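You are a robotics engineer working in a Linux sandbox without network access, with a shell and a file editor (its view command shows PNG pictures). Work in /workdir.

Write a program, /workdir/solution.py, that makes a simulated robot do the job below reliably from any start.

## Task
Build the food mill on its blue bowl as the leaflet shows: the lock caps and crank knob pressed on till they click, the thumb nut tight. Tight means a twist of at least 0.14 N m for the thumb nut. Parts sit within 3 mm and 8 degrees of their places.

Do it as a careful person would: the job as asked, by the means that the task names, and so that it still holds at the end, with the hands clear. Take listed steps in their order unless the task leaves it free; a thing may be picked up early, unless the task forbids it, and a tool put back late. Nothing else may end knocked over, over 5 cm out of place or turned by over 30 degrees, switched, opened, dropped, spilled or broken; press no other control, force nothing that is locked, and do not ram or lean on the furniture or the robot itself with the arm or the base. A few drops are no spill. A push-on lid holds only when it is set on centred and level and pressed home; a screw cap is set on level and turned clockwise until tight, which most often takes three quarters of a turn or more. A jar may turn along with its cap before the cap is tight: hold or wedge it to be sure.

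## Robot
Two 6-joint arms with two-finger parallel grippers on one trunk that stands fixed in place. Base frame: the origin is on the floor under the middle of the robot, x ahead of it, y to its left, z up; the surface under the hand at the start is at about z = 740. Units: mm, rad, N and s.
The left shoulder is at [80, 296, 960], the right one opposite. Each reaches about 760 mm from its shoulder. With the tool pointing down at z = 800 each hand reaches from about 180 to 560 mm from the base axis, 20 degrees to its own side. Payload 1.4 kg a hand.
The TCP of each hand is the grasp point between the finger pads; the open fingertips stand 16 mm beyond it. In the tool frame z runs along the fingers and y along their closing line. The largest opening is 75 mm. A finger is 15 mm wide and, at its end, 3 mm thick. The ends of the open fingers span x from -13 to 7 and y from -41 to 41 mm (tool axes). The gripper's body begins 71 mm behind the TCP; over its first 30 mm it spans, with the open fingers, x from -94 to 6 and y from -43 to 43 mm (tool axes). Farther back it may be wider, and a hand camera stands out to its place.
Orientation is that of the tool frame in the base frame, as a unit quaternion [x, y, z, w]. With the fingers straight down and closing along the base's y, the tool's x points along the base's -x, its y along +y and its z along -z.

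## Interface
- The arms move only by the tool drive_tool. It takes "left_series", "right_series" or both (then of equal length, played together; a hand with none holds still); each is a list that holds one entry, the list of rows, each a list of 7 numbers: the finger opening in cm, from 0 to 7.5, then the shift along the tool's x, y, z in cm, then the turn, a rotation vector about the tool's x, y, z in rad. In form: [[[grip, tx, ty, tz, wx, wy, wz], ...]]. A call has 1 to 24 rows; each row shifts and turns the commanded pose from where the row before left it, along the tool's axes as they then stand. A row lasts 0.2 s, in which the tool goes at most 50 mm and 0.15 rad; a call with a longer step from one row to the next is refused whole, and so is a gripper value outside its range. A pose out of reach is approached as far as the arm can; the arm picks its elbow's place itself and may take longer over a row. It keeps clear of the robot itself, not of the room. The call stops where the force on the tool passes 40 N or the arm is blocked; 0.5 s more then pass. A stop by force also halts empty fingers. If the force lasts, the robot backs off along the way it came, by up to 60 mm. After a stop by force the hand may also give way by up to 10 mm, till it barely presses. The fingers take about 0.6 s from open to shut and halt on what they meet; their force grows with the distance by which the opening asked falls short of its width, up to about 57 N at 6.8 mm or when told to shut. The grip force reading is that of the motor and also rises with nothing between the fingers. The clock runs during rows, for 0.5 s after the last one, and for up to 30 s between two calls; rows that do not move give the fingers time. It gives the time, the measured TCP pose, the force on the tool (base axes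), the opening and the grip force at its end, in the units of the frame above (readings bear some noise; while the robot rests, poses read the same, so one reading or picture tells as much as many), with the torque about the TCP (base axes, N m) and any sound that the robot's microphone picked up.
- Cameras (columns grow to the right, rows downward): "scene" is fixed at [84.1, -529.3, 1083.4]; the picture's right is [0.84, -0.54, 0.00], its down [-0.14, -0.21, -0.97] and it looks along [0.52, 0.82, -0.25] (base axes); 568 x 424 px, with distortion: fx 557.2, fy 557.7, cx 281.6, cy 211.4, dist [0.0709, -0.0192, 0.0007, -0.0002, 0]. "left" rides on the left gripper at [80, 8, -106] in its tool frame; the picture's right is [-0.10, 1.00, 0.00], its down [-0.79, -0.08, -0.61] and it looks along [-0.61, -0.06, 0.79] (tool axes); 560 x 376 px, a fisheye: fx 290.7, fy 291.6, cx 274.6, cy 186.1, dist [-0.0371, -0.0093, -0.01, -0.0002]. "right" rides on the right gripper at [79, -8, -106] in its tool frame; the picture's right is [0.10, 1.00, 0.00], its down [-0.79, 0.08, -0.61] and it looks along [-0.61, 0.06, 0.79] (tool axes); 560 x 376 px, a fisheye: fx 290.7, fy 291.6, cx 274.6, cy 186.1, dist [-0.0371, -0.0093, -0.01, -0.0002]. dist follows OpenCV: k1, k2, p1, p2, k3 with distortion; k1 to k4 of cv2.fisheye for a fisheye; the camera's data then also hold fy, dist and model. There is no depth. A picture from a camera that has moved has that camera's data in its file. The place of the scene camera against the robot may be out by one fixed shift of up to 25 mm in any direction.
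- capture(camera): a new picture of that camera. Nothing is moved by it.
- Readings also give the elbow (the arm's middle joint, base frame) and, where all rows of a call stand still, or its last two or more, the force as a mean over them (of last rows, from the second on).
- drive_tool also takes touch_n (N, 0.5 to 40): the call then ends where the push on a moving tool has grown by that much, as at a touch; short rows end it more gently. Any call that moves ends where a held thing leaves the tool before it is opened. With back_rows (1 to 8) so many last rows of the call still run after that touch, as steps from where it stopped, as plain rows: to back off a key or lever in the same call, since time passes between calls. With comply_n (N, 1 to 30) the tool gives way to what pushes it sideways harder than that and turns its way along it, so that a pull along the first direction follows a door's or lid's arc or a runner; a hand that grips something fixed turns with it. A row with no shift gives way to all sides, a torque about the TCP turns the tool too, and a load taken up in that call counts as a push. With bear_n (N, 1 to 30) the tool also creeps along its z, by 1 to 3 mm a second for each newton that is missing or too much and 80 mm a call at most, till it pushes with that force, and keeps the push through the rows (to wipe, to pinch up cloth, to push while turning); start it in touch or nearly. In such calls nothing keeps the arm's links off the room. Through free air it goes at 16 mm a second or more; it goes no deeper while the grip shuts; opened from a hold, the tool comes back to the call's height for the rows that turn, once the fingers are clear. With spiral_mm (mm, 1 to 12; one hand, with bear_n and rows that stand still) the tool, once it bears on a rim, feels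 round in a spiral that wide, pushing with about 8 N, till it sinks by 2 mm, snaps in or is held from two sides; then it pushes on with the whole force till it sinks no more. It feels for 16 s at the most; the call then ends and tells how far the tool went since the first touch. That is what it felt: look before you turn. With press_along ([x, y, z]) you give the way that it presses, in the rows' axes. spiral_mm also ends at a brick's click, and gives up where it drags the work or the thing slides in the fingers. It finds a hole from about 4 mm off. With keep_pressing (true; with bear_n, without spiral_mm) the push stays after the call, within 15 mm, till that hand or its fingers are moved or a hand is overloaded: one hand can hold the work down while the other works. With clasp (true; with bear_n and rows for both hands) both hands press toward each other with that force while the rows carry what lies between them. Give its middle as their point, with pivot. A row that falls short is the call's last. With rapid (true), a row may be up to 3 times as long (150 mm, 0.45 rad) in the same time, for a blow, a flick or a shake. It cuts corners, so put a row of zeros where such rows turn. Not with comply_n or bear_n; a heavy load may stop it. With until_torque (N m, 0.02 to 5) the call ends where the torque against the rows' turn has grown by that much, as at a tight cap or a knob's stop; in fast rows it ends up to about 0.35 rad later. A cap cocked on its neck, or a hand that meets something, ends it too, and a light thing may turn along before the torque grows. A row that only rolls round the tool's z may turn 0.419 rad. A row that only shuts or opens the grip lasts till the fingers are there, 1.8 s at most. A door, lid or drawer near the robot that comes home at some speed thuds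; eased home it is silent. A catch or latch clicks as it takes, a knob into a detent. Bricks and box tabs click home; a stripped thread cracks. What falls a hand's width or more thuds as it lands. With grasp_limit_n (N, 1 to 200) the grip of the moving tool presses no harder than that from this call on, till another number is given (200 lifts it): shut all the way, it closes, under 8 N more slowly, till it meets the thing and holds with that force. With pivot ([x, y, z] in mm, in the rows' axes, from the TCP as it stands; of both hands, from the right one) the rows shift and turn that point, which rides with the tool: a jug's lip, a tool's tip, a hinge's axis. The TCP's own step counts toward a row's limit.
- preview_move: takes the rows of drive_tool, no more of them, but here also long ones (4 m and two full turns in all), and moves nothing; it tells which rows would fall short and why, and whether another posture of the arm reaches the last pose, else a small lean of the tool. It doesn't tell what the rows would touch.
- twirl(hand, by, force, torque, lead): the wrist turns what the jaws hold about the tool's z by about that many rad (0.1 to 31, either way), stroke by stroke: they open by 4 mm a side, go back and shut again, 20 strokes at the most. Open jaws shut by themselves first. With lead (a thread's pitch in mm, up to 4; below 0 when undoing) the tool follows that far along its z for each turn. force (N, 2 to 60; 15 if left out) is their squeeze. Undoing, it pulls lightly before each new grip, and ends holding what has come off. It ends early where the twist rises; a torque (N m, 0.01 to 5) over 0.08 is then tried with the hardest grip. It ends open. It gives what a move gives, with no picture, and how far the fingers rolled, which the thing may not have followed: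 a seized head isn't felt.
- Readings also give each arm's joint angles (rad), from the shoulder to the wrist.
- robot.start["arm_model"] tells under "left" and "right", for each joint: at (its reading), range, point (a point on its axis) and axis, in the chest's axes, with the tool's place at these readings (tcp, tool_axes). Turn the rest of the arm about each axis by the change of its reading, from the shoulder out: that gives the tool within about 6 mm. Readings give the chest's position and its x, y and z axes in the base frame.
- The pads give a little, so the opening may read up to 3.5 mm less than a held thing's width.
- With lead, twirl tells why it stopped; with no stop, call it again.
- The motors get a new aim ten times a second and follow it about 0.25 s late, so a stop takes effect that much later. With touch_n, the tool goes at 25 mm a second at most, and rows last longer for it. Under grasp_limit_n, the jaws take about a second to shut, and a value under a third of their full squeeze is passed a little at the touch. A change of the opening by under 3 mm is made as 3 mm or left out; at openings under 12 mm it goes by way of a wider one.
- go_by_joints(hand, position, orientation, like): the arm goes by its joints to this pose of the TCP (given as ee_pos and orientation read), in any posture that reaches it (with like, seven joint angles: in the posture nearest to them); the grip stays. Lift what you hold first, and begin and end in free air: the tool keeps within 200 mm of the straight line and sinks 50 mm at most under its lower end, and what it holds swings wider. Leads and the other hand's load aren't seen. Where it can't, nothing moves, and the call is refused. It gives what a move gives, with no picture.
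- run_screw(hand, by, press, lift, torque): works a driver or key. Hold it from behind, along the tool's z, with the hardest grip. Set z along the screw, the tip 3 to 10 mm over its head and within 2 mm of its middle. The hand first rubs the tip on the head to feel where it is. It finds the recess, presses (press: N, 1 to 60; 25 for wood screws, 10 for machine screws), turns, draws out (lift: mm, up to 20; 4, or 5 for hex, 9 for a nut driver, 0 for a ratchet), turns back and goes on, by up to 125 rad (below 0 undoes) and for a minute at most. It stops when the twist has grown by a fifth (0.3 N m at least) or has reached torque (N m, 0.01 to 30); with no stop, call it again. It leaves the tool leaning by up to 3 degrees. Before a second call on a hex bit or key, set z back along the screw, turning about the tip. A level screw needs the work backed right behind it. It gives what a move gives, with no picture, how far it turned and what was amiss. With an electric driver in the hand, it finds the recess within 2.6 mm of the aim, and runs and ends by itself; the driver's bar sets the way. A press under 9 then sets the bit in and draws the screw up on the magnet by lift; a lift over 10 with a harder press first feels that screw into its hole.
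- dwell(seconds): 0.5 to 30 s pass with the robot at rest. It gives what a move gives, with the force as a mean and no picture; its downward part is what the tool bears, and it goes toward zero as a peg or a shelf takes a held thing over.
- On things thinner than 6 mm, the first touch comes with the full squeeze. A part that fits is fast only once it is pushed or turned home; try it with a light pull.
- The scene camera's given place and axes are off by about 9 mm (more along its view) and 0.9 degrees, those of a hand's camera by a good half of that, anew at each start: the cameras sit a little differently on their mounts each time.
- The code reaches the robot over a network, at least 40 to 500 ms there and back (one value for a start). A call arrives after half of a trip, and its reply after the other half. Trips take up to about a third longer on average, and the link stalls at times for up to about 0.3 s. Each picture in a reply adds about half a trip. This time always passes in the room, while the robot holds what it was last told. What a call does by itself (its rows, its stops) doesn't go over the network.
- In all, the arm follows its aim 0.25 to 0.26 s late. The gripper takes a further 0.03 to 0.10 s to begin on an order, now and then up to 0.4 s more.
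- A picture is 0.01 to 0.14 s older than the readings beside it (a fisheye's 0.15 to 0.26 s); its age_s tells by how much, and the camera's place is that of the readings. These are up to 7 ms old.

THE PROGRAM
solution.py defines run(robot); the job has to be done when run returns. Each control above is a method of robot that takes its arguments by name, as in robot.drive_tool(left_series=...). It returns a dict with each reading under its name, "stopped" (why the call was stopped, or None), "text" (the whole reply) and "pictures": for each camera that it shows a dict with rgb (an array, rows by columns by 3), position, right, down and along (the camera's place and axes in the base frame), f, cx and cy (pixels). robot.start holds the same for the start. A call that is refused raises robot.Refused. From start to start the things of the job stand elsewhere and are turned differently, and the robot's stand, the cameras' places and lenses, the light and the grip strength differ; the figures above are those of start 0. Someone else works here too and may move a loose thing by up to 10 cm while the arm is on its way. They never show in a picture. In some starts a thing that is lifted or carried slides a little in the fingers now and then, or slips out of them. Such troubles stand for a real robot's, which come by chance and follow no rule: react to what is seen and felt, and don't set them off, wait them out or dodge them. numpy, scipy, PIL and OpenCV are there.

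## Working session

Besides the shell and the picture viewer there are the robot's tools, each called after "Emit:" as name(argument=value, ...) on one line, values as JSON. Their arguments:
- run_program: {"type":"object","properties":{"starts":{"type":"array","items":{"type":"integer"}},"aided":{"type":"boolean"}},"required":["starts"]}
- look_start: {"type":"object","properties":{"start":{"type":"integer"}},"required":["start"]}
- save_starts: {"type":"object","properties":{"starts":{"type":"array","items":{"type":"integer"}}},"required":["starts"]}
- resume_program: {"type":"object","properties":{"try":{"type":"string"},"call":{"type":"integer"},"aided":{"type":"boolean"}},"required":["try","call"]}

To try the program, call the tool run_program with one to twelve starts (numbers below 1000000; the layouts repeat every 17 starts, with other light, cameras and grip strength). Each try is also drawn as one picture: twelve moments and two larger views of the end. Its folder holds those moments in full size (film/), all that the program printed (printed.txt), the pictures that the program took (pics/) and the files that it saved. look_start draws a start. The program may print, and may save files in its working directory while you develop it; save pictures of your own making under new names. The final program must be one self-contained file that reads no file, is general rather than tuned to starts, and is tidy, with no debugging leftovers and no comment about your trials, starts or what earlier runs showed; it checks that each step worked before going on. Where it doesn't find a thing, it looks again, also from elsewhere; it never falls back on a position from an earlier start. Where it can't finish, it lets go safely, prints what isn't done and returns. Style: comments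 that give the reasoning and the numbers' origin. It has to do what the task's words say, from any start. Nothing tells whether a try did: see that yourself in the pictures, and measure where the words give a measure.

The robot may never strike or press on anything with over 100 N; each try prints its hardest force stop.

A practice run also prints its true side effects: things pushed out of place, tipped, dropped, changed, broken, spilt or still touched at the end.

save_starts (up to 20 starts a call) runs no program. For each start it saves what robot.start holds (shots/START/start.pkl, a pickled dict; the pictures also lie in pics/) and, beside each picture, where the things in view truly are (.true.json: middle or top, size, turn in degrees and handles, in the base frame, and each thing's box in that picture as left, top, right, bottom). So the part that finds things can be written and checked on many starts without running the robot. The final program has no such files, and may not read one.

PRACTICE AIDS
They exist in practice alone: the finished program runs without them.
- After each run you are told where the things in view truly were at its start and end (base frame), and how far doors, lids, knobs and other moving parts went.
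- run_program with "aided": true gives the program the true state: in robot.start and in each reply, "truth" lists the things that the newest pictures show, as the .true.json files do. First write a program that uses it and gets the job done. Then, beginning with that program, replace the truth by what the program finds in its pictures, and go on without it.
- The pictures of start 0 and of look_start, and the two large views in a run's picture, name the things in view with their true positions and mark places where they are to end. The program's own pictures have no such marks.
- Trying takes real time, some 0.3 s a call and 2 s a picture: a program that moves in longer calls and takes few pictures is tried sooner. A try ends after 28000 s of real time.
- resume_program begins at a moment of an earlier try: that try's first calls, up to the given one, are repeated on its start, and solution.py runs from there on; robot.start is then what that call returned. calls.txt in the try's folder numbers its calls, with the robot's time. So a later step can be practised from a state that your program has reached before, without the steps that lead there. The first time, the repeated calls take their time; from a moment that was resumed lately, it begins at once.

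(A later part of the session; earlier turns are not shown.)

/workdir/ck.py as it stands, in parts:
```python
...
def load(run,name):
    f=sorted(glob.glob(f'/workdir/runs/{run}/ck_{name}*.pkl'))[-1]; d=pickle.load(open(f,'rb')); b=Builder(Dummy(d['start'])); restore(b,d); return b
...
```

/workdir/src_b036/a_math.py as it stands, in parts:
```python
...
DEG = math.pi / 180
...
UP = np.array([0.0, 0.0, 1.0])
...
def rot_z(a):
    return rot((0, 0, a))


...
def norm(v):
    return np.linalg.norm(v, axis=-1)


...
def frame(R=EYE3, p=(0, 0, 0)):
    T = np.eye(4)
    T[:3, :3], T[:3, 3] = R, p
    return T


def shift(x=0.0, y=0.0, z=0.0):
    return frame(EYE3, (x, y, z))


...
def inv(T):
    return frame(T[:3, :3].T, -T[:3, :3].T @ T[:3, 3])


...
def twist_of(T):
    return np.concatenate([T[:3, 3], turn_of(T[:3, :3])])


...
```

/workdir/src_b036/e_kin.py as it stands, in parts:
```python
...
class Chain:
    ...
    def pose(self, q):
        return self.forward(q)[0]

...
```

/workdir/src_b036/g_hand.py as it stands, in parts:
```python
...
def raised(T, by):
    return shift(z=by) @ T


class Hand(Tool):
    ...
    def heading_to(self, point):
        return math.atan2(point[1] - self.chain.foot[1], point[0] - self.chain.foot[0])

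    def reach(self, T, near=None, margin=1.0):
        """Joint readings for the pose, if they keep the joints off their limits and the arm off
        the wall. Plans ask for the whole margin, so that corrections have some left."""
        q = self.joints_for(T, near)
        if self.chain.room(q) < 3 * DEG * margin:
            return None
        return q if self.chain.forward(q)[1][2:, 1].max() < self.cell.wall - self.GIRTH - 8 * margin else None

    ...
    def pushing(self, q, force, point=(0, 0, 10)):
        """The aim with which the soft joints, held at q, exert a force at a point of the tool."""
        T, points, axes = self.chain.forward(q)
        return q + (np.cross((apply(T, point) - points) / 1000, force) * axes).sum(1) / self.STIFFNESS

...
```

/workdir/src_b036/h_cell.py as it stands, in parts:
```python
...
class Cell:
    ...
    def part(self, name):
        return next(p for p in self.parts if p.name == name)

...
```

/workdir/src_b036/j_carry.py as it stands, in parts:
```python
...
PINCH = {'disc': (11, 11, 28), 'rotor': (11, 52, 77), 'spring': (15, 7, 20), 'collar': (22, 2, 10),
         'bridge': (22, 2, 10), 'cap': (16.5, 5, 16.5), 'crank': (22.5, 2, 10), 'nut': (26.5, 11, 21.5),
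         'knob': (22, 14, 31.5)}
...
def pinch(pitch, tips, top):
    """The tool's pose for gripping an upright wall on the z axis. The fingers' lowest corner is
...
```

```bash
cd /workdir && cat src/k_build* src/l_screw*
```

```text
# ----------------------------------------------------------------------------------------------
# Building the mill, in the leaflet's order.
# ----------------------------------------------------------------------------------------------

# For each part: what carries it, the height of its foot over that one's, how far above that
# seat it first meets the mill, and how high over the seat it is brought in.
SEATS = {'hopper': ('bowl', 44, 10, 45), 'disc': ('hopper', 3, 10, 90), 'rotor': ('disc', 3, 26, 85),
         'spring': ('rotor', 34, 65, 85), 'collar': ('rotor', 54, 45, 65), 'bridge': ('hopper', 71, 34, 55),
         'cap': ('hopper', 81, 11, 35), 'crank': ('rotor', 77.5, 21, 45), 'nut': ('rotor', 95.5, 4, 35),
         'knob': ('crank', 6, 19.5, 40)}
CLICKING = ('cap', 'knob')
HEX = 60 * DEG                      # the crank sits on a hexagon of the shaft
ATTEMPTS = 6                        # for each part


class Builder:
    def __init__(self, robot):
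        self.cell = Cell(robot)
        self.finder = Finder(self.cell)
        self.porter = Porter(self.cell, self.finder)
        self.belief, self.hand = self.cell.belief, self.cell.left
        self.done = [self.cell.part('bowl')]
        self.clicked = {}           # the seats of the parts that have clicked home

    # ---- putting a part on

    def seats(self, part):
        """The poses that the part may take, in the frame of what carries it."""
        carrier, height = SEATS[part.name][:2]
        if part.name == 'hopper':
            # With the ears toward the left arm, the fingers later close across the bridge.
            bowl = self.cell.part(carrier).pose
            ahead = self.hand.heading_to(bowl[:3, 3]) - yaw_of(bowl)
            return [frame(rot_z(ahead + a * DEG), height * UP) for a in (0, 15, -15)]
        if part.name == 'cap':
            taken = [np.sign(p.local[0, 3]) for p in self.done if p.name == 'cap']
            return [shift(side * POST_X, 0, height) for side in (1, -1) if side not in taken]
        if part.name == 'crank':
            return [frame(rot_z(k * HEX), height * UP) for k in range(6)]
        return [shift(PIN_X * (part.name == 'knob'), 0, height)]

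    def disturb(self, mm):
        """Admits that a touch may have shifted the mill, and moved what is loose in it."""
        steady = self.cell.part('bridge') in self.done
        play = {'bowl': ((1, 1, 0), 0), 'hopper': ((0.1, 0.1, 0), (0, 0, 1)), 'disc': ((0.4, 0.4, 0), 0),
                'rotor': (0, (0, 0, 3)) if steady else ((0.5, 0.5, 0), (0.4, 0.4, 3)), 'crank': (0, (0, 0, 3))}
        for part in self.done:
            if part.name in play:
                self.belief.loosen(part, mm * spreads(*play[part.name]))

    def look_twice(self, part, carrier):
        """Each camera is unsure along its own line of sight; the two cross at about 60 degrees."""
        self.porter.check_load(self.hand, [carrier])
        self.cell.look(self.cell.right, [carrier, part])

    def bring(self, part, carrier):
        """Brings the part over its seat, with the other camera watching; gives that seat."""
        cell, porter, hand = self.cell, self.porter, self.hand
        meets, rise = SEATS[part.name][2:]
        hold, goal = porter.approach(part, [carrier.pose @ s for s in self.seats(part)], rise)
        seat = inv(carrier.pose) @ goal
        porter.pick(hand, part, hold, 35 if part.parent is None else rise)
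        cell.travel(hand, porter.tool_for(hand, raised(carrier.pose @ seat, rise)))
        self.disturb(0.5)
        view = porter.check_load(hand, [carrier])
        if not any(view.fits[p].good for p in view.fits if p in self.done):
            raise Setback('the mill is not where it was seen')
        hand.bound_for = [porter.tool_for(hand, raised(carrier.pose @ seat, z)) for z in (0, rise / 2)]
        cell.go_see(cell.right, apply(carrier.pose @ seat, max(meets, rise - 30) * UP),
                    270 if part.name == 'hopper' else 230, 62 * DEG, 75)
        hand.bound_for = []
        cell.look(cell.right, [carrier, part])
        return seat

    def insert(self, part, carrier, seat):
        """Lowers the part until it rests on its seat. The bores have about 0.5 mm of play; where
        one catches, the hand feels for it, and failing that lifts the part and measures again."""
        porter, hand = self.porter, self.hand
        level = SEATS[part.name][2] + 3
        # The soft arm tells a height to about 2 mm; what clicks stands 2 mm proud before it does.
        seated = 6.5 if part.name in CLICKING else 2.5 if part.name == 'nut' else 4.5
        for tries in range(6):
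            hand.line(porter.tool_for(hand, raised(carrier.pose @ seat, level + 2)))
            for looks in range(4):
                self.look_twice(part, carrier)
                goal = carrier.pose @ seat
                if looks and norm((part.pose - goal)[:2, 3]) < 0.45:
                    break
                porter.hover(hand, raised(goal, level), 0.4)
            height = porter.lower(hand, goal)
            if height > seated and (tries or part.name not in ('hopper', 'disc', 'bridge')):
                height = porter.feel(hand, goal)
                self.disturb(1.0)
                if height < seated:
                    porter.hover(hand, raised(goal, max(height, 1.0)), 1.0)
            if height < -5:
                raise Setback(f'the {part.name} has passed beside its seat')
            if height < seated:
                return
            level, hand.aim = height + 3, hand.state.q
            self.disturb(0.5)
        raise Setback(f'the {part.name} catches {height:.0f} mm over its seat')

    def press(self, part, goal, clicks):
        """Pushes harder and harder until the part clicks. The push leans toward the middle of
        the bowl's foot, so that it can't tip the mill."""
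        hand = self.hand
        inward = (self.cell.part('bowl').pose[:3, 3] - goal[:3, 3]) * (1, 1, 0)
        direction = unit(unit(inward) * (norm(inward) - 42) / 125 - UP)
        q = hand.straight(self.porter.tool_for(hand, goal))[-1]
        for asked in range(12, 61, 6):      # about 0.6 of it arrives
            if self.cell.clicks > clicks:
                break
            hand.drive([hand.pushing(q, asked * direction)], 3)
            if hand.halted:
                break
        hand.drive([q], 2)
        if self.cell.clicks == clicks:
            raise Setback(f'the {part.name} does not click')

    def check_seat(self, part, carrier, seat):
        """Looks whether the part sits. Sideways its bore holds it; its height and lean may be amiss."""
        cell = self.cell
        # A free crank droops by about 8 degrees until the nut is on.
        droop = 5 if part.name == 'crank' else 0
        self.disturb(0.7)
        self.belief.loosen(part, spreads(1.5, (1.5, 1.5 + droop, 1.5)))
        self.belief.assume(carrier, part, seat, spreads((0.6, 0.6, FREE), FREE))
        seen, height, lean = False, FREE, FREE
        for hand, pitch in ((cell.left, None), (cell.right, None), (cell.left, 5), (cell.left, 30)):
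            if pitch is not None:
                if seen and abs(height) < 2.5 and lean < 5 + 2 * droop:
                    break
                self.belief.loosen(part, spreads((0, 0, 2), (2, 2, 0)))
                cell.go_see(hand, part.middle, 200, pitch * DEG, 75)
            seen |= cell.look(hand, [carrier, part]).fits[part].good
            off = inv(seat) @ part.local
            height, lean = off[2, 3], tilt_of(off) / DEG
        if not seen:
            raise Setback(f'the {part.name} is not seen on the mill')
        if abs(height) > 2.5 or lean > 5 + 2 * droop:
            raise Setback(f'the {part.name} sits {height:.1f} mm high and leans by {lean:.0f} degrees')
        self.belief.assume(carrier, part, seat, spreads((0.5, 0.5, 0.3), (0.3, FREE if droop else 0.3, FREE)))

    def find_crank(self):
        """Looks from above how the crank and the rotor stand; gives the angle between their hexagons."""
        cell, rotor, crank = self.cell, self.cell.part('rotor'), self.cell.part('crank')
        cell.park(cell.right)
        self.disturb(0.7)
        seat = frame(rot_z(round(yaw_of(crank.local) / HEX) * HEX), SEATS['crank'][1] * UP)
        self.belief.put(crank, rotor, rotor.pose @ seat, spreads(0.5, (1, 1.5, 7)))
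        views = []
        for pitch, aside in ((5, 0), (25, 25), (20, -25)):
            cell.go_see(self.hand, apply(rotor.pose, 60 * UP), 220, pitch * DEG, 75,
                        self.hand.heading_to(rotor.middle) + aside * DEG)
            views.append(cell.look(self.hand))
            if len(views) > 1 and self.finder.find_turn(crank, views):
                for view in views:
                    cell.measure(view, [rotor])
                return wrap(yaw_of(crank.local), HEX)
        raise Setback('the crank is not seen on the mill')

    def centre_crank(self, knob):
        """The hexagon has 10 degrees of play to either side, and the nut drags the crank to the
        end of it. So the crank is turned back to the middle by its knob."""
        hand, rotor = self.hand, self.cell.part('rotor')
        for _ in range(4):
            askew = self.find_crank()
            if abs(askew) < 4 * DEG:
                return
            hold = self.porter.plan(hand, knob, [knob.pose], 45)[1]
            if hold is None:
                raise Setback('there is no way to hold the knob')
            self.porter.close_on(hand, knob, hold, 15)
            hand.line(turning(rotor.middle, -askew) @ hand.pose, 3)
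            hand.set_grip(hand.state.opening + 14)
            hand.line(raised(hand.pose, 45))
        raise Setback(f'the crank stays {askew / DEG:.0f} degrees askew on the shaft')

    def mount(self, part):
        """Puts the part on, going on from wherever an earlier attempt has left it."""
        cell, carrier = self.cell, self.cell.part(SEATS[part.name][0])
        if part.name == 'hopper':
            self.porter.locate(carrier)
        if part.name == 'knob':
            self.find_crank()
        if part in self.clicked:
            seat = self.clicked[part]
        elif part.name != 'nut' or part.parent is not carrier:
            clicks = cell.clicks
            seat = self.bring(part, carrier)
            self.insert(part, carrier, seat)
            if part.name in CLICKING:
                self.press(part, carrier.pose @ seat, clicks)
                self.clicked[part] = seat
            if part.name != 'nut':
                self.porter.let_go(self.hand, carrier, 16 if part.name == 'hopper' else 10, 70 if part.name == 'disc' else 45)
        if part.name == 'nut':
            Screwing(self, part).run()
        else:
            self.check_seat(part, carrier, seat)
        if part.name == 'knob':
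            self.centre_crank(part)

    # ---- setbacks

    def withdraw(self, hand):
        """Lifts the hand clear, and puts back on the table what it holds."""
        part = hand.load
        hand.aim, hand.bound_for = hand.state.q, []
        if part is not None and hand.emptied():
            self.belief.attach(part, None)
            hand.load = part = None
        if part is None:
            hand.set_grip(min(hand.state.opening + 12, 75))
        for rise in (70, 45, 20):
            if hand.reach(raised(hand.pose, rise), hand.state.q) is not None:
                hand.line(raised(hand.pose, rise), 12)
                break
        if part is not None:
            self.cell.park(self.cell.other(hand))
            self.porter.set_down(hand, part.last_rest)

    def recover(self):
        for hand in self.cell.hands:
            for _ in range(3):
                try:
                    self.withdraw(hand)
                    break
                except Setback as setback:
                    print(f'While clearing the {hand.side} hand: {setback}.')

    def persist(self, step, *arguments):
        """Tries a step until it works; gives whether it did."""
        for _ in range(ATTEMPTS):
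            try:
                step(*arguments)
                return True
            except Setback as setback:
                print(f'Setback: {setback}.')
                self.recover()
        return False

    def clear_hands(self):
        for hand in self.cell.hands:
            self.cell.park(hand)

    def build(self):
        if self.persist(self.finder.survey):
            for part in self.cell.parts[1:]:
                if not self.persist(self.mount, part):
                    break
                self.done.append(part)
        self.persist(self.clear_hands)
        missing = [part.name for part in self.cell.parts if part not in self.done]
        print('Not put on: ' + ', '.join(missing) + '.' if missing else 'The food mill is built.')


NUT_HOME, THREAD = 89.0, 1.0        # the nut's foot over the rotor's when screwed down; the pitch
# N m beyond the friction of a free stroke. The task asks for 0.14; the readings scatter by 0.03.
TIGHT = 0.19
FIRM = 34


class Screwing:
    """Screws the thumb nut down and tightens it. The mill stands too far off for the tool to
    point straight down, so the leaning tool swings about the shaft, stroke by stroke. The rotor
    would turn along before the nut is tight, so the other hand stops the crank."""

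    def __init__(self, builder, nut):
        self.builder, self.cell, self.belief, self.hand, self.nut = builder, builder.cell, builder.belief, builder.hand, nut
        self.rotor = self.cell.part('rotor')
        if self.hand.load is None:
            builder.porter.grasp(self.hand, nut, builder.porter.approach(nut, [nut.pose], 45)[0])
        self.cell.park(self.cell.right)
        self.belief.attach(nut, self.rotor)
        self.hand.load = None
        self.belief.assume(self.rotor, nut, frame(rot_z(yaw_of(nut.local)), nut.local[2, 3] * UP),
                           spreads((0.3, 0.3, FREE), (0.2, 0.2, FREE)))
        self.heading = self.hand.heading_to(nut.middle)
        self.angle = wrap(yaw_of(self.hand.pose) + math.pi - self.heading)
        self.hold = inv(frame(rot_z(self.heading + self.angle), nut.pose[:3, 3])) @ self.hand.pose

    def pose(self, angle):
        return frame(rot_z(self.heading + angle), self.nut.pose[:3, 3]) @ self.hold

    def widest(self, side):
        """How far the tool can swing to that side."""
        hand = self.hand
        for limit in np.arange(70, -31, -10) * side * DEG:
            try:
                path = hand.arc(self.pose, self.angle, limit + side * 4 * DEG)
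            except Setback:
                continue
            if hand.reach(self.pose(limit + side * 4 * DEG), path[-1]) is not None and hand.allowed(path):
                return limit
        raise Setback('there is no room to turn the nut')

    def stroke(self, to, push, step=FREE, enough=FREE):
        """Turns the held nut while pushing down, until the last three twists are enough.
        Gives the twists read after each step."""
        hand, asked, twists = self.hand, 1.5 * push, []
        start = hand.pose
        q = hand.straight(self.pose(self.angle))[-1]
        for _ in range(4):
            hand.drive([hand.pushing(q, -asked * UP)], 2)
            if push < 10 or hand.force[2] > push - 2 or hand.halted:
                break
            asked += 1.2 * (push - hand.force[2])
        for a in np.linspace(self.angle, to, 2 + int(abs(to - self.angle) / step))[1:]:
            hand.drive([hand.pushing(q, -asked * UP) for q in hand.arc(self.pose, self.angle, a, min(step / 2, 6 * DEG))])
            if hand.halted:
                raise Setback(f'turning the nut was stopped: {hand.halted}')
            self.angle = a
            twists.append(hand.torque[2] + cross((hand.pose[:3, 3] - self.nut.pose[:3, 3]) / 1000, hand.force)[2])
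            if len(twists) > 2 and np.mean(twists[-3:]) > enough:
                break
        hand.drive(hand.straight(self.pose(self.angle)), 2)
        sunk = THREAD * wrap(yaw_of(start) - yaw_of(hand.pose)) / (2 * math.pi)
        self.nut.local = raised(self.nut.local, -min(sunk, self.proud()))
        return twists

    def proud(self):
        return self.nut.local[2, 3] - NUT_HOME

    def open(self):
        self.hand.set_grip(PINCH['nut'][0] + 10)
        self.hold = pinch(math.acos(-self.hold[2, 2]), *PINCH['nut'][1:])

    def swing(self, angle):
        self.hand.follow(self.hand.arc(self.pose, self.angle, angle))
        self.angle = angle

    def regrip(self, angle, look=True):
        hand = self.hand
        self.swing(angle)
        if look:
            self.measure()
        hand.settle(self.pose(angle), PADS[:3, 3], 1.0, 3)
        hand.set_grip(0, grasp_limit_n=HARDEST)
        if abs(hand.state.opening - PINCH['nut'][0] + 1) > 3:
            raise Setback(f'the fingers closed to {hand.state.opening} mm on the nut')

    def measure(self):
        self.builder.disturb(1.2)
        self.belief.loosen(self.nut, spreads((0.3, 0.3, 0.5), 0))
        return self.cell.look(self.hand, [self.nut]).fits[self.nut].good

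    def run_down(self):
        """Wide strokes, till the nut is within a turn of home. Gives the twist read meanwhile."""
        low, high, twists = self.widest(-1), self.widest(1), []
        for count in range(36):
            twists += self.stroke(low, 6, 25 * DEG if count < 4 else FREE)
            self.open()
            if count > 0 and self.proud() < 1.0:
                return float(np.median(twists))
            self.regrip(high, count % 2 == 0)
        raise Setback('the nut does not go down the thread')

    def tighten(self, friction):
        """Turns on under a firm push until the twist has risen to TIGHT."""
        low, high, push = self.widest(-1), self.widest(1), FIRM
        for _ in range(8):
            self.regrip(high)
            twists = np.array(self.stroke(low, push, 6 * DEG, friction + TIGHT)) - friction
            self.open()
            if np.mean(twists[-3:]) > TIGHT:
                return
        raise Setback('the nut does not get tight')

    def run(self):
        self.tighten(self.run_down())
        self.measure()
        self.hand.line(raised(self.hand.pose, 45))
        if self.proud() > 2:
            raise Setback(f'the nut is tight {self.proud():.1f} mm short of the crank')


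def run(robot):
    Builder(robot).build()
```

```bash
cd /workdir && cat dev/debug.py dev/debug2.py dev/full.py dev/x18.py; cat show.sh tr.py ck.py rp.py; ls; ls runs 2>/dev/null | tail -3
```

```text
import pickle, time
np.set_printoptions(precision=2, suppress=True, linewidth=200)
TRUE={'mill bowl':'bowl','mill hopper':'hopper','sieve disc':'disc','mill rotor':'rotor','rotor spring':'spring','spring collar':'collar','mill bridge':'bridge','lock cap':'cap','mill crank':'crank','thumb nut':'nut','crank knob':'knob'}
def true_pose(t):
    T=frame(rot_z(t['yaw']*DEG),[t['centre'][0],t['centre'][1],TABLE]); n=TRUE[t['name']]
    if n=='crank': T=T@shift(-22)
    if n=='knob': T=T@frame(rot_z(math.pi))@frame(rot_y(math.pi/2),[-15.75,0,11])
    return T
class Recorder:
    def __init__(s,robot): s.robot=robot; s.start=robot.start; s.log=[]; s.previews=[]; s.Refused=robot.Refused; s.truth={}; s.count=0; s.note(robot.start)
    def note(s,r):
        s.newest=r.get('truth',getattr(s,'newest',[]))
        for t in r.get('truth',[]): s.truth[(t['name'],tuple(t['centre']))]=t
    def __getattr__(s,name):
        def f(**kw):
            r=getattr(s.robot,name)(**kw); s.count+=1
            if name=='preview_move':
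                s.previews.append(r['text'])
                return r
            s.log.append((name,kw,r)); s.note(r); return r
        return f
    def save(s): pickle.dump(dict(start=s.start,log=s.log,previews=s.previews),open('log.pkl','wb'))
def overlay(view,fits,k=2):
    im=cv2.resize(np.uint8(255*(view.rgb[:,:,::-1]/255)**0.75),None,fx=k,fy=k,interpolation=cv2.INTER_CUBIC)
    for th,f in fits.items():
        if len(f.X)==0: continue
        uv=view.pixel(apply(f.pose,f.X)); col=(0,255,0) if getattr(f,'good',True) else (0,0,255)
        for p in uv: cv2.circle(im,tuple(np.int32(((p+.5)*k-.5)*8)),6,col,-1,cv2.LINE_AA,3)
        cv2.putText(im,'%.2f'%f.match,tuple(np.int32(uv.min(0)*k)),0,.4,(255,0,0))
    return im
def sheet(ims,n,fn='v/a.png'):
    ims=list(ims)
    while len(ims)%n: ims.append(ims[0]*0)
    cv2.imwrite(fn,np.vstack([np.hstack(ims[i:i+n]) for i in range(0,len(ims),n)]))
def init_truth(cell,truths,noise=0):
    free=list(cell.parts)
    for t in truths:
        if t['name'] not in TRUE: continue
        p=next((p for p in free if p.name==TRUE[t['name']]),None)
        if p is None: continue
        free.remove(p); T=true_pose(t)
        cell.belief.put(p,None,T,np.full(6,1e-3)); cell.belief.loosen(p,spreads((2,2,.15),(.1,.1,2)),shift(*T[:3,3]))
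def replay(run):
    """cell with a fake robot, and the run's views"""
    L=pickle.load(open(f'/workdir/runs/{run}/log.pkl','rb'))
    class R: start=L['start']
    cell=Cell(R); V=[]; T={}
    for t in L['start'].get('truth',[]): T[(t['name'],tuple(t['centre']))]=t
    for i,(n,k,r) in enumerate(L['log']):
        for t in r.get('truth',[]): T[(t['name'],tuple(t['centre']))]=t
        if n=='capture':
            R.capture=lambda **kw:r; v=getattr(cell,k['camera']).photograph(); v.truth=r.get('truth'); v.index=i; V.append(v)
        else:
            for h in cell.hands: h.take_in(r)
    return cell,V,list(T.values())
import os,sys,types
def film(cell):
    """keeps an overlay of every look"""
    if hasattr(Cell,'_m'): return
    Cell._m=Cell.measure; os.makedirs('ov',exist_ok=True)
    def measure(self,view,things):
        fits=Cell._m(self,view,things); n=len(self.robot.log)
        cv2.imwrite('ov/%04d_%s.jpg'%(n,view.hand.side),overlay(view,fits),[1,92]); return fits
    Cell.measure=measure
def tell(cell,*names):
    for p in cell.parts:
        if p.name in names:
            c=apply(p.pose,p.shape.middle); ts=[t for t in cell.robot.newest if TRUE.get(t['name'])==p.name]
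            t=min(ts,key=lambda t:norm(t['centre']-c)) if ts else None
            print('   [%d]'%len(cell.robot.log),p.name,'est',c,'yaw %.1f tilt %.1f foot %.1f'%(yaw_of(p.pose)/DEG,tilt_of(p.pose)/DEG,p.pose[2,3]),'| true',t and (t['centre'],t['yaw'],t['tilt'],t['foot_top_z']))
def dump_cell(cell):
    ix=lambda n: None if n is None else cell.belief.nodes.index(n)
    d=dict(P=cell.belief.P,start=cell.robot.start0,n=cell.robot.base+cell.robot.count,nodes=[],clutter=[(c.spread,c.height,T) for c,T in cell.clutter],wall=cell.wall)
    for n in cell.belief.nodes:
        if isinstance(n,Hand): d['nodes'].append(dict(errors=n.errors,slack_at=n.slack_at,aim=n.aim,grip=n.grip,load=ix(n.load),state=(n.state.read,n.state.q,n.state.opening)))
        else: d['nodes'].append(dict(local=n.local,parent=ix(n.parent),known=n.known))
    return d
def checkpoint(cell,name):
    d=dump_cell(cell); pickle.dump(d,open('ck_%s.pkl'%name,'wb')); print('CHECKPOINT',name,'call',d['n'])
def begin(robot,ck=None):
    rec=Recorder(robot); rec.start0=robot.start; rec.base=0
    if ck:
        d=pickle.load(open(ck,'rb')); rec.start=rec.start0=d['start']; rec.base=d['n']
    cell=Cell(rec); film(cell)
    if ck:
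        cell.belief.P=d['P']; N=cell.belief.nodes; cell.wall=d['wall']; cell.clutter=[(Shape(rod(r,0,h)),T) for r,h,T in d['clutter']]
        for n,e in zip(N,d['nodes']):
            for k,v in e.items():
                if k in('load','parent'): v=None if v is None else N[v]
                if k=='state': v=Reading(*v)
                setattr(n,k,v)
    return cell
def aided_survey(cell):
    Porter(cell).park(cell.right)
    for hand,sg in zip(cell.hands,(1,-1)):
        for x,y,g in ((380,330,75),(560,330,35),(520,100,75),(360,100,35)) if sg>0 else ((380,-150,75),(580,-120,35),(520,60,75),(380,60,35)):
            cell.go_see(hand,np.array([x,y,TABLE]),300,(12 if x>450 else -5)*DEG,g)
            cell.views=getattr(cell,'views',[])+[hand.photograph()]
        Porter(cell).park(hand)
    init_truth(cell,list(cell.robot.truth.values()))
    for v in cell.views:
        cell.measure_fingers(v); eye=v.hand.camera.pose_at(v.states)
        th=[p for p in cell.parts if p.known and angle_between(p.pose[:3,3]-eye[:3,3],eye[:3,2])<50*DEG and norm(p.pose[:3,3]-eye[:3,3])<420]
        th.sort(key=lambda p:-p.shape.radius/norm(p.pose[:3,3]-eye[:3,3])); cell.measure(v,th)
    for t in cell.robot.truth.values():
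        if t['name'] not in TRUE and 'leaflet' not in t['name']: cell.clutter.append((Shape(rod(max(t['size'][:2])/2,0,t['size'][2])),shift(*t['centre'][:2],TABLE)))
    cell.wall=max(p.pose[1,3]+p.shape.spread for p in cell.parts)+45

def extra(r):
    import re
    return [l for l in r['text'].split('\n') if not re.match(r'(left_|right_|chest|clock|left joints|right joints|stops so far)',l)] or ''
def lower(P,hand,goal,heights,wait=2,**kw):
    part=hand.load
    for h in heights:
        T=P.tool_for(hand,raised(goal(),h))
        r=hand.drive(hand.keeping_lag(hand.straight(T,4)),wait,**kw)
        print('  lower',h,'at',apply(inv(goal()),part.pose[:3,3]),'F',hand.force,'lag',hand.chain.pose(hand.aim)[:3,3]-hand.state.read[:3,3],extra(r))
    return apply(inv(goal()),part.pose[:3,3])[2]
def spiral(hand,goal,force=8,mm=4):
    r=hand.drive([],2,bear_n=force,spiral_mm=mm,press_along=(hand.pose[:3,:3].T@-UP).tolist())
    print('  spiral at',apply(inv(goal()),hand.load.pose[:3,3]),'F',hand.force,r['clock'],extra(r))
    return apply(inv(goal()),hand.load.pose[:3,3])[2]
def watch(cell,point,things,dist=200,pitch=62):
    cell.go_see(cell.right,point,dist,pitch*DEG,75); cell.look(cell.right,things)
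import functools, inspect
class Stop(Exception): pass
def nm(x):
    if isinstance(x,Thing): return x.name
    if isinstance(x,Hand): return x.side[0]
    if isinstance(x,(float,np.floating)): return '%.2f'%x
    if isinstance(x,(int,str,bool,np.bool_)) or x is None: return str(x)
    if isinstance(x,(list,tuple)) and len(x)<10: return '['+','.join(nm(y) for y in x)+']'
    return '.'
def say(*a): print('[%d]'%len(REC.log),*a,file=LOG); LOG.flush()
def hook(cls,name,after=None,before=None):
    f=getattr(cls,name)
    @functools.wraps(f)
    def g(self,*a,**k):
        if before: before(self,*a,**k)
        r=f(self,*a,**k)
        if after: after(self,r,*a,**k)
        return r
    setattr(cls,name,g)
def truth_of(name,near=None):
    ts=[t for t in REC.newest if TRUE.get(t['name'])==name]
    return None if not ts else ts[0] if near is None else min(ts,key=lambda t:norm(t['centre']-near))
def tr(p):
    t=truth_of(p.name,p.middle)
    return '%s est %s y%.0f t%.1f z%.1f'%(p.name,p.middle.round(1),yaw_of(p.pose)/DEG,tilt_of(p.pose)/DEG,p.pose[2,3])+(' true %s y%.0f t%d z%.0f'%(np.int32(t['centre']),t['yaw'],t['tilt'],t['foot_top_z'][0]) if t else '')
def dump(b):
    c=b.cell; N=c.belief.nodes; ix=lambda n:None if n is None else N.index(n)
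    d=dict(P=c.belief.P,start=REC.start0,n=REC.base+REC.count,nodes=[],clutter=[vars(x) for x,_ in c.clutter],cell={k:v for k,v in vars(c).items() if isinstance(v,(int,float,np.floating))},
           tints={h.side:t for h,t in b.finder.table_tints.items()},done=[ix(p) for p in b.done],clicked={ix(p):s for p,s in b.clicked.items()})
    for n in N:
        e={k:v for k,v in vars(n).items() if k not in('belief','chain','cell','cache','camera','shape')}
        for k in('load','parent'):
            if k in e: e[k]=ix(e[k])
        if 'state' in e: e['state']=(n.state.read,n.state.q,n.state.opening)
        d['nodes'].append(e)
    return d
def mark(b,name):
    d=dump(b); pickle.dump(d,open('ck_%s.pkl'%name,'wb')); say('CHECKPOINT',name,'call',d['n'],'cpu %.0f'%time.process_time(),'clock',[r.get('clock') for n,k,r in REC.log if 'clock' in r][-1:])
def restore(b,d):
    c=b.cell; N=c.belief.nodes; c.belief.P=d['P']; vars(c).update(d['cell']); c.clutter=[]
    for v in d['clutter']:
        x=Clutter.__new__(Clutter); vars(x).update(v); c.clutter.append((x,np.eye(4)))
    b.finder.table_tints={getattr(c,s):t for s,t in d['tints'].items()}; b.done=[N[i] for i in d['done']]; b.done+=[p for p in c.parts[:1] if p not in b.done]; b.clicked={N[i]:s for i,s in d.get('clicked',{}).items()}
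    for n,e in zip(N,d['nodes']):
        for k,v in e.items():
            if k in('load','parent'): v=None if v is None else N[v]
            if k=='state': v=Reading(*v)
            setattr(n,k,v)
def instrument():
    os.makedirs('ov',exist_ok=True)
    def looked(s,v,hand,things=()):
        cv2.imwrite('ov/%04d_%s.jpg'%(len(REC.log),hand.side),overlay(v,v.fits),[1,90])
        say('  look',hand.side[0],' '.join('%s:%.2f%s'%(p.name[:3],f.match,'' if f.good else '!') for p,f in v.fits.items()))
    hook(Cell,'look',looked)
    def called(s,r,control,**k):
        if control=='preview_move': return
        e=[l for l in (extra(r) or []) if l and not l.startswith(('picture','left:','right:','left camera','right camera'))] if control!='capture' else []
        if e: say('  !!',str(e)[:400])
    hook(Cell,'call',called)
    hook(Finder,'survey',lambda s,r:say('survey front %.0f wall %.0f missing'%(s.cell.front,s.cell.wall),[p.name for p in s.cell.parts if not p.known]))
    hook(Finder,'search',None,lambda s,p,*a,**k:say('SEARCH',p.name))
    hook(Finder,'find',lambda s,r,p,*a,**k:s.cell.clutter and say(' find',r,tr(p)))
    hook(Porter,'pick',lambda s,r,h,p,hold,*a:say(' picked',h.side,'open',h.state.opening,'slid',(twist_of(hold.tool@p.local)/spreads(1,1)).round(1)),
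         lambda s,h,p,hold,*a:say(' pick',h.side,'pitch %.0f'%(math.acos(-hold.at(p.pose)[2,2])/DEG),tr(p)))
    hook(Porter,'hover',lambda s,r,h,pose,w:say('  hover miss',(h.load.pose[:3,3]-pose[:3,3]).round(1),'F',h.force))
    hook(Cell,'admit_surprise',lambda s,r,h,t,mm:say('  SURPRISE',h.side[0],t.name))
    hook(Builder,'look_twice',lambda s,r,p,c:say('  seen at',(p.pose[:3,3]-c.pose[:3,3]).round(1) if p.name not in('cap','knob') else (inv(c.pose)@p.pose)[:3,3].round(1),'tilt %.1f'%(tilt_of(p.pose)/DEG),'play %.2f'%(s.hand.errors[24]/DEG)))
    hook(Porter,'lower',lambda s,r,h,pose:say(' lower',h.load.name,'-> %.1f'%r,'at',(h.load.pose[:3,3]-pose[:3,3]).round(1),'F',h.force))
    hook(Builder,'press',lambda s,r,*a:say(' pressed',[x[2].get('left_mean force') for x in REC.log[-4:]]))
    hook(Builder,'check_seat',lambda s,r,p,c,seat:say(' left',tr(p),'|',tr(s.cell.part('hopper'))))
    hook(Porter,'feel',lambda s,r,h,pose:say(' feel',h.load.name,'-> %.1f'%r,'at',(h.load.pose[:3,3]-pose[:3,3]).round(1),'F',h.force))
    def crankinfo(s,r):
        y=lambda n:(truth_of(n) or {}).get('yaw',np.nan); c=s.cell
        say(' crank askew %.1f (true %.0f)'%(r/DEG,wrap(y('crank')-y('rotor'),60)),'crank %.0f/%.0f rotor %.0f/%.0f'%(yaw_of(c.part('crank').pose)/DEG,y('crank'),yaw_of(c.part('rotor').pose)/DEG,y('rotor')),'sd %.1f'%(math.sqrt(c.belief.spread(c.part('rotor'),c.part('crank'))[5,5])/DEG),'nut-rot %.0f'%wrap(y('nut')-y('rotor'),360))
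    hook(Builder,'find_crank',crankinfo)
    hook(Screwing,'tighten',None,lambda s,f:(say(' friction %.3f'%f),mark(s.builder,'tighten')))
    hook(Screwing,'widest',lambda s,r,side:say('  widest %.0f'%(r/DEG)))
    Setback.__init__=lambda s,t:(Exception.__init__(s,t),say('SETBACK',t) if not 'turn is out' in t else 0)[0]
    hook(Builder,'withdraw',None,lambda s,h:say('WITHDRAW',h.side,nm(h.load)))
    hook(Builder,'mount',None,lambda s,p:(say('==',p.name),mark(s,'%d_%d'%(s.cell.parts.index(p),len(REC.log)))))
    hook(Screwing,'run',None,lambda s:mark(s.builder,'screw'))
    hook(Screwing,'stroke',lambda s,r,to,push,*a:say('  stroke',push,np.array(r),'F',REC.log[-2][2]['left_wrist_force'],'R',s.cell.right.force))
    def nutinfo(s,r):
        y=lambda n:(truth_of(n) or {}).get('yaw',np.nan)
        say('  nut over rotor %.1f'%s.nut.local[2,3],'true z',(truth_of('nut') or {}).get('foot_top_z'),'nut-rot %.0f rot %.0f crank %.0f (%.0f) bowl %.0f'%(wrap(y('nut')-y('rotor'),360),y('rotor'),y('crank'),wrap(y('crank')-y('rotor'),60),y('bowl')),tr(s.cell.part('hopper')))
    hook(Screwing,'measure',nutinfo)
def start(robot,ck=None):
    global REC,LOG
    REC=Recorder(robot); REC.start0=robot.start; REC.base=0; LOG=open('trace.txt','w')
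    if ck:
        d=pickle.load(open(ck,'rb')); REC.start=REC.start0=d['start']; REC.base=d['n']
    instrument(); b=Builder(REC)
    if ck: restore(b,d)
    return b
def finish():
    for n,k,r in REC.log:
        if n!='capture': r.pop('pictures',None)
    REC.save()
def run(robot):
    global ATTEMPTS
    ATTEMPTS=4
    b=start(robot)
    try: b.build()
    except Exception as e:
        import traceback; traceback.print_exc(file=LOG); print('FAILED',repr(e))
    finally: mark(b,'end'); finish()
def run(robot):
    import glob
    global ATTEMPTS
    ATTEMPTS=2
    for s in (39,41,45):
        ck=glob.glob('/workdir/runs/028_start%d/ck_10_*.pkl'%s)[0]
        if norm(np.array(pickle.load(open(ck,'rb'))['nodes'][0]['state'][0][:3,3])-robot.start['left_ee_pos'])<1: break
    b=start(robot,ck)
    try:
        for p in b.cell.parts[10:]:
            if b.persist(b.mount,p): b.done.append(p)
        b.clear_hands()
    except Exception as e:
        import traceback; traceback.print_exc()
    finally: mark(b,'end'); finish()
#!/bin/bash
# condensed trace
grep -vE "  look|hover miss|seen at|CHECKPOINT" /workdir/runs/$1/trace.txt | sed -E 's/hopper est.*true/hop/; s/true z//' | cut -c1-${2:-170}
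import sys,re
# tr.py RUN part [max lines] : the trace of one part
run,part=sys.argv[1:3]; n=int(sys.argv[3]) if len(sys.argv)>3 else 60; on=False; out=[]
for l in open(f'/workdir/runs/{run}/trace.txt'):
    m=re.match(r'\[\d+\] == (\w+)',l)
    if m: on=m.group(1)==part
    if on and 'CHECKPOINT' not in l: out.append(l.rstrip()[:190])
a=int(sys.argv[4]) if len(sys.argv)>4 else 0
print('\n'.join(out[a:a+n]))
from lib import *
exec(compile(open('/workdir/dev/debug2.py').read(),'debug2','exec'),globals())
class Dummy:
    class Refused(Exception): pass
    def __init__(s,start): s.start=start
    def preview_move(s,**k): return dict(text='every row')
def load(run,name):
    f=sorted(glob.glob(f'/workdir/runs/{run}/ck_{name}*.pkl'))[-1]; d=pickle.load(open(f,'rb')); b=Builder(Dummy(d['start'])); restore(b,d); return b
def goals(b,part): c=b.cell.part(SEATS[part.name][0]); return [c.pose@s for s in b.seats(part)]
# offline replay of a logged run through the current sources
from lib import *
exec(compile(open('/workdir/dev/debug2.py').read(),'debug2','exec'),globals())
import lib
class Diverged(Exception): pass
class Player:
    class Refused(Exception): pass
    def __init__(s,run,until=None):
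        s.L=pickle.load(open(f'/workdir/runs/{run}/log.pkl','rb')); s.start=s.L['start']; s.i=0; s.p=list(s.L.get('previews',[])); s.until=until
    def preview_move(s,**k): return dict(text=s.p.pop(0) if s.p else 'every row')
    def __getattr__(s,name):
        def f(**k):
            G=s.L['log']
            if name=='capture' and 0<s.i<len(G) and G[s.i][0]!=name and G[s.i-1][0]==name: return G[s.i-1][2]
            if s.i>=len(s.L['log']) or s.i==s.until or s.L['log'][s.i][0]!=name: raise Diverged((s.i,name))
            s.i+=1; return s.L['log'][s.i-1][2]
        return f
def play(run,until=None,ck=None):
    os.makedirs('/tmp/rp',exist_ok=True); os.chdir('/tmp/rp')
    b=start(Player(run,until),ck)
    try: b.build()
    except Diverged as e: print('ended',e)
    os.chdir('/workdir'); return b
ba.pkl
bak
ck.py
col.pkl
crop.py
dev
dumpfits.py
elb.pkl
fing.pkl
fric.pkl
lag.py
lg.py
lib.py
mk.sh
mock.py
ov.py
pics
rows.pkl
rp.py
runs
shapefit.py
shots
show.sh
solution.py
src
src_b036
start0
t1.py
t10.py
t11.py
t12.py
t13.py
t14.py
t15.py
t16.py
t17.py
t18.py
t19.py
t2.py
t20.py
t21.py
t22.py
t23.py
t24.py
t25.py
t26.py
t27.py
t28.py
t29.py
t3.py
t30.py
t31.py
t32.py
t33.py
t34.py
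t35.py
t36.py
t37.py
t38.py
t39.py
t4.py
t40.py
t41.py
t42.py
t43.py
t44.py
t45.py
t46.py
t47.py
t48.py
t49.py
t5.py
t50.py
t51.py
t52.py
t53.py
t54.py
t55.py
t56.py
t57.py
t58.py
t59.py
t6.py
t60.py
t61.py
t62.py
t63.py
t7.py
t8.py
t9.py
tab.py
tr.py
v
036_start55
036_start56
036_start57
```

```bash
cd /workdir && cat lib.py && cat > t64.py <<'E'
from ck import *
import glob
for run in sorted(glob.glob('runs/036_start*'))+sorted(glob.glob('runs/035_start*')):
    run=run[5:]
    try: b=load(run,'1_')
    except Exception as e: continue
    c=b.cell; h=c.left; B=c.part('bowl').pose[:3,3]; head=h.heading_to(B); d=norm((B-h.chain.foot)[:2])
    out=[]
    for name,z,dx in (('nut',139,0),('cap',125,73),('rotor',50+85,0),('spring',84+85,0),('knob',133.5,48)):
        row=[]
        for lim in (0.68,0.85):
            best=None
            for p in range(0,70,2):
                P=frame(rot_z(head),B+z*UP)@shift(dx)
                T=P@pinch(p*DEG,*PINCH[name][1:])
                qs=[h.reach(raised(T,r)) for r in ((0,35) if name in('nut','cap','knob') else (0,))]
                if all(q is not None and q[2]>lim for q in qs): best=p;break
            row.append(best)
        out.append('%s %s'%(name,row))
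    print(run[-2:],'bowl',B[:2].round(),'d %.0f'%d,'wall %.0f'%c.wall,*out)
print(h.chain.limits, h.chain.points, h.chain.tool)
E
timeout 500 python t64.py
```

```text
import os; os.environ["OMP_NUM_THREADS"]=os.environ["OPENBLAS_NUM_THREADS"]="1"
import glob
for _f in sorted(glob.glob('/workdir/src/*.py'))+['/workdir/dev/debug.py']: exec(compile(open(_f).read(),_f,'exec'))
46 bowl [561. 146.] d 524 wall 495 nut [20, 24] cap [34, 36] rotor [20, 24] spring [20, 22] knob [30, 34]
47 bowl [553. 142.] d 517 wall 492 nut [22, 24] cap [34, 38] rotor [22, 24] spring [20, 22] knob [30, 34]
48 bowl [515. 123.] d 488 wall 458 nut [16, 18] cap [30, 32] rotor [16, 18] spring [14, 18] knob [26, 28]
49 bowl [481.  92.] d 469 wall 422 nut [8, 10] cap [22, 24] rotor [8, 10] spring [6, 8] knob [18, 20]
50 bowl [516. 190.] d 469 wall 528 nut [8, 10] cap [22, 24] rotor [8, 10] spring [6, 10] knob [18, 20]
51 bowl [525. 253.] d 467 wall 598 nut [10, 12] cap [24, 26] rotor [10, 12] spring [8, 12] knob [20, 22]
52 bowl [515. 149.] d 480 wall 492 nut [14, 16] cap [26, 30] rotor [14, 16] spring [12, 16] knob [24, 26]
53 bowl [562. 147.] d 525 wall 492 nut [24, 26] cap [38, 40] rotor [24, 26] spring [22, 26] knob [34, 36]
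54 bowl [529. 227.] d 475 wall 495 nut [12, 14] cap [26, 28] rotor [12, 14] spring [10, 14] knob [22, 24]
55 bowl [564. 209.] d 512 wall 532 nut [24, 28] cap [38, 40] rotor [26, 28] spring [24, 26] knob [34, 38]
56 bowl [540. 164.] d 499 wall 492 nut [16, 20] cap [30, 34] rotor [18, 20] spring [16, 18] knob [26, 30]
57 bowl [535. 149.] d 499 wall 495 nut [18, 20] cap [30, 34] rotor [18, 20] spring [16, 18] knob [28, 30]
[[-2.58  3.02]
 [-1.54  2.06]
 [ 0.03  3.05]
 [-1.54  1.54]
 [ 0.03  3.11]
 [-2.06  2.06]] [[  60.1  300.   919. ]
 [  77.6  290.3  959.9]
 [ 125.2  264.1 1218.2]
 [ 346.   142.2 1213.7]
 [ 381.   123.  1139.9]
 [ 346.5  141.8 1104.4]] [[ -1.     0.01   0.   302.6 ]
 [  0.01   1.    -0.01 141.1 ]
 [ -0.    -0.01  -1.   973.4 ]
 [  0.     0.     0.     1.  ]]
```

```bash
cd /workdir && for s in 46 47 50 51 54 56 57; do echo "--- $s"; python tr.py 036_start$s nut 400 | grep -E "pick l|widest|friction|stroke 34|SETBACK" | cut -c1-210; echo "strokes:" $(python tr.py 036_start$s nut 400 | grep -c "stroke 6"); done
```

```text
--- 46
[820]  pick left pitch 46 nut est [522.6  18.9 750.5] y0 t0.1 z739.7 true [522  18 751] y35 t0 z740
[866]   widest -60
[866]   widest 60
[1050]  friction 0.076
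[1050]   widest -60
[1050]   widest 60
[1077]   stroke 34 [0.08 0.15 0.1  0.13 0.16 0.11 0.16 0.14 0.11 0.12 0.09 0.11 0.08 0.07 0.13 0.17 0.13 0.14 0.13 0.12] F [-3.4, -0.1, 33.7] R [-0.35  0.14  0.07]
[1109]   stroke 34 [0.12 0.14 0.17 0.16 0.1  0.13 0.12 0.1  0.1  0.05 0.08 0.13 0.1  0.1  0.11 0.22 0.22 0.32 0.27] F [-3.0, -0.4, 33.0] R [-0.02  0.44  0.16]
strokes: 17
--- 47
[625]  pick left pitch 22 nut est [401.1 207.  750.7] y0 t0.0 z739.9 true [404 211 751] y48 t0 z740
[673]   widest -70
[673]   widest 60
[833]  friction 0.072
[833]   widest -60
[833]   widest 70
[864]   stroke 34 [0.1  0.1  0.06 0.08 0.14 0.1  0.07 0.08 0.06 0.08 0.07 0.09 0.06 0.07 0.09 0.07 0.06 0.09 0.05 0.11 0.04 0.06] F [-3.9, -0.8, 33.5] R [0.27 0.1  0.17]
[898]   stroke 34 [0.08 0.11 0.1  0.05 0.08 0.07 0.16 0.06 0.11 0.08 0.09 0.05 0.1  0.09 0.08 0.07 0.08 0.07 0.11 0.09 0.07 0.07] F [-2.2, -1.9, 30.8] R [ 0.16 -0.02 -0.13]
[929]   stroke 34 [0.13 0.1  0.09 0.12 0.08 0.08 0.09 0.07 0.1  0.08 0.07 0.08 0.11 0.11 0.06 0.07 0.07 0.06 0.07 0.08 0.09 0.05] F [-2.9, 0.2, 32.0] R [-0.22  0.21  0.1 ]
[951]   stroke 34 [0.07 0.09 0.11 0.14 0.1  0.21 0.28 0.27 0.25] F [-2.1, -0.2, 33.4] R [ 0.15  0.1  -0.25]
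strokes: 14
--- 50
[795]  pick left pitch 46 nut est [ 556.6 -130.   750.6] y-0 t0.0 z739.8 true [ 561 -130  751] y154 t0 z740
[846]   widest -70
[846]   widest 70
[1017]  friction 0.067
[1017]   widest -70
[1017]   widest 70
[1052]   stroke 34 [0.08 0.11 0.1  0.11 0.13 0.09 0.09 0.11 0.08 0.09 0.05 0.09 0.08 0.07 0.06 0.05 0.1  0.08 0.03 0.05 0.13 0.15 0.05 0.15] F [-4.4, -0.9, -5.4] R [ 0.    0.01 -0.08]
[1063] SETBACK the fingers closed to 0.0 mm on the nut
[1118] SETBACK the nut is nowhere to be seen
[1164] SETBACK the nut is nowhere to be seen
[1210] SETBACK the nut is nowhere to be seen
strokes: 14
--- 51
[804]  pick left pitch 38 nut est [406.7 188.4 750.1] y4 t0.1 z739.3 true [409 190 751] y179 t0 z740
[841]   widest -70
[841]   widest 70
[1033]  friction 0.070
[1033]   widest -70
[1033]   widest 70
[1066]   stroke 34 [0.11 0.12 0.12 0.13 0.16 0.15 0.11 0.17 0.12 0.14 0.1  0.1  0.11 0.1  0.11 0.04 0.12 0.1  0.12 0.08 0.1  0.05 0.17 0.17] F [-0.3, -1.0, 31.7] R [ 0.02 -0.01  0.24]
[1083]   stroke 34 [0.24 0.29 0.32] F [1.6, -2.4, 31.9] R [0.18 0.   0.32]
strokes: 15
--- 54
[703]  pick left pitch 22 nut est [456.5  55.6 750.6] y4 t0.1 z739.8 true [456  59 751] y-114 t0 z740
[764]   widest -70
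[764]   widest 70
[956]  friction 0.060
[956]   widest -70
[956]   widest 70
[991]   stroke 34 [0.04 0.09 0.07 0.05 0.09 0.06 0.05 0.06 0.06 0.09 0.06 0.08 0.05 0.03 0.07 0.06 0.03 0.08 0.04 0.07 0.09 0.02 0.04 0.01] F [0.2, 1.0, 32.3] R [-0.04  0.15 -0.01]
[1029]   stroke 34 [0.07 0.07 0.1  0.04 0.09 0.05 0.08 0.1  0.07 0.04 0.05 0.04 0.02 0.03 0.07 0.04 0.04 0.03 0.04 0.07 0.07 0.06 0.02 0.08] F [-1.3, 0.5, 30.5] R [-0.11  0.07  0.1 ]
[1048]   stroke 34 [0.14 0.19 0.24 0.26 0.26] F [1.0, 0.0, 31.8] R [-0.11 -0.6   0.16]
strokes: 14
--- 56
[731]  pick left pitch 22 nut est [ 356.5 -115.1  750. ] y2 t0.1 z739.2 true [ 357 -118  751] y-101 t0 z740
[781]   widest -60
[781]   widest 70
[961]  friction 0.062
[961]   widest -70
[961]   widest 70
[995]   stroke 34 [0.12 0.09 0.11 0.13 0.08 0.07 0.09 0.07 0.08 0.06 0.03 0.11 0.06 0.07 0.04 0.   0.06 0.05 0.08 0.07 0.07 0.07 0.05 0.05] F [-1.9, 0.1, 30.2] R [0.03 0.48 0.14]
[1033]   stroke 34 [ 0.08  0.13  0.1   0.07  0.09  0.12  0.09  0.06  0.05  0.09  0.09  0.06  0.08 -0.01  0.02  0.03  0.04  0.07  0.08  0.09  0.04  0.08  0.09  0.08] F [0.2, 0.1, 30.9] R [ 0.
[1071]   stroke 34 [0.06 0.11 0.08 0.14 0.08 0.07 0.08 0.07 0.03 0.05 0.09 0.05 0.07 0.1  0.15 0.2  0.23 0.25 0.24 0.23 0.21 0.23 0.27 0.22] F [-1.0, 0.5, 29.9] R [-0.03  0.02  0.43]
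[1086]   stroke 34 [0.21 0.27 0.2  0.3 ] F [0.3, -1.4, 32.6] R [-0.29  0.47 -0.13]
strokes: 15
--- 57
[967]  pick left pitch 46 nut est [ 491.7 -203.   750.9] y-1 t0.0 z740.1 true [ 490 -200  751] y-153 t0 z740
[1023]   widest -70
[1023]   widest 70
[1196]  friction 0.075
[1196]   widest -70
[1196]   widest 70
[1229]   stroke 34 [0.08 0.11 0.09 0.09 0.11 0.1  0.09 0.11 0.07 0.07 0.09 0.05 0.09 0.04 0.08 0.09 0.08 0.1  0.08 0.14 0.08 0.1  0.1  0.08] F [-1.7, -2.0, 32.7] R [ 0.23  0.28 -0.22]
[1265]   stroke 34 [0.13 0.1  0.14 0.13 0.1  0.16 0.09 0.1  0.05 0.03 0.09 0.06 0.08 0.06 0.11 0.12 0.11 0.09 0.09 0.13 0.17 0.27 0.25 0.01] F [0.8, 0.0, -3.9] R [0.   0.   0.05]
[1275] SETBACK the fingers closed to 0.0 mm on the nut
[1326] SETBACK the nut is nowhere to be seen
[1368] SETBACK the nut is nowhere to be seen
[1410] SETBACK the nut is nowhere to be seen
strokes: 14
```

```bash
cd /workdir && cat > t65.py <<'E'
from ck import *
for run in ('036_start55','036_start53','036_start57','036_start49'):
    b=load(run,'1_')
    c=b.cell; h=c.left; B=c.part('bowl').pose[:3,3]; head=h.heading_to(B)
    out=[]
    for p in range(14,47,4):
        hold=pinch(p*DEG,*PINCH['nut'][1:]); w=[]
        for side in (-1,1):
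            q=None; last=None
            for a in range(0,100,5):
                q=h.reach(frame(rot_z(head+side*a*DEG),B+142*UP)@hold,q)
                if q is None or q[2]<0.85: break
                last=a
            w.append(last)
        # lag for 51 N
        q=h.reach(frame(rot_z(head),B+142*UP)@hold)
        lag=None
        if q is not None:
            t=twist_of(inv(h.chain.pose(q))@h.chain.pose(h.pushing(q,-51*UP))); lag='%.0fmm/%.0f'%(norm(t[:3]),norm(t[3:])/DEG)
        out.append('%d:%s %s'%(p,w,lag))
    print(run[-2:],*out,sep='\n   ')
E
timeout 500 python t65.py
```

```text
55
   14:[None, None] None
   18:[None, None] None
   22:[None, None] 49mm/9
   26:[30, 30] 57mm/11
   30:[45, 45] 67mm/14
   34:[55, 50] 77mm/16
   38:[55, 55] 87mm/18
   42:[60, 60] 97mm/20
   46:[65, 65] 107mm/22
53
   14:[None, None] None
   18:[None, None] 49mm/9
   22:[None, None] 58mm/12
   26:[35, 35] 68mm/14
   30:[50, 50] 78mm/16
   34:[55, 55] 89mm/18
   38:[60, 60] 99mm/20
   42:[60, 60] 109mm/22
   46:[65, 65] 119mm/24
57
   14:[None, None] 43mm/8
   18:[40, 40] 51mm/10
   22:[60, 55] 60mm/12
   26:[65, 65] 70mm/14
   30:[70, 70] 80mm/17
   34:[70, 70] 91mm/19
   38:[70, 70] 101mm/21
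   42:[75, 75] 111mm/23
   46:[75, 75] 120mm/24
49
   14:[95, 95] 51mm/10
   18:[95, 95] 61mm/13
   22:[95, 95] 71mm/15
   26:[95, 95] 81mm/17
   30:[95, 95] 92mm/19
   34:[95, 90] 102mm/21
   38:[90, 90] 112mm/23
   42:[90, 85] 121mm/25
   46:[85, 85] 130mm/27
```

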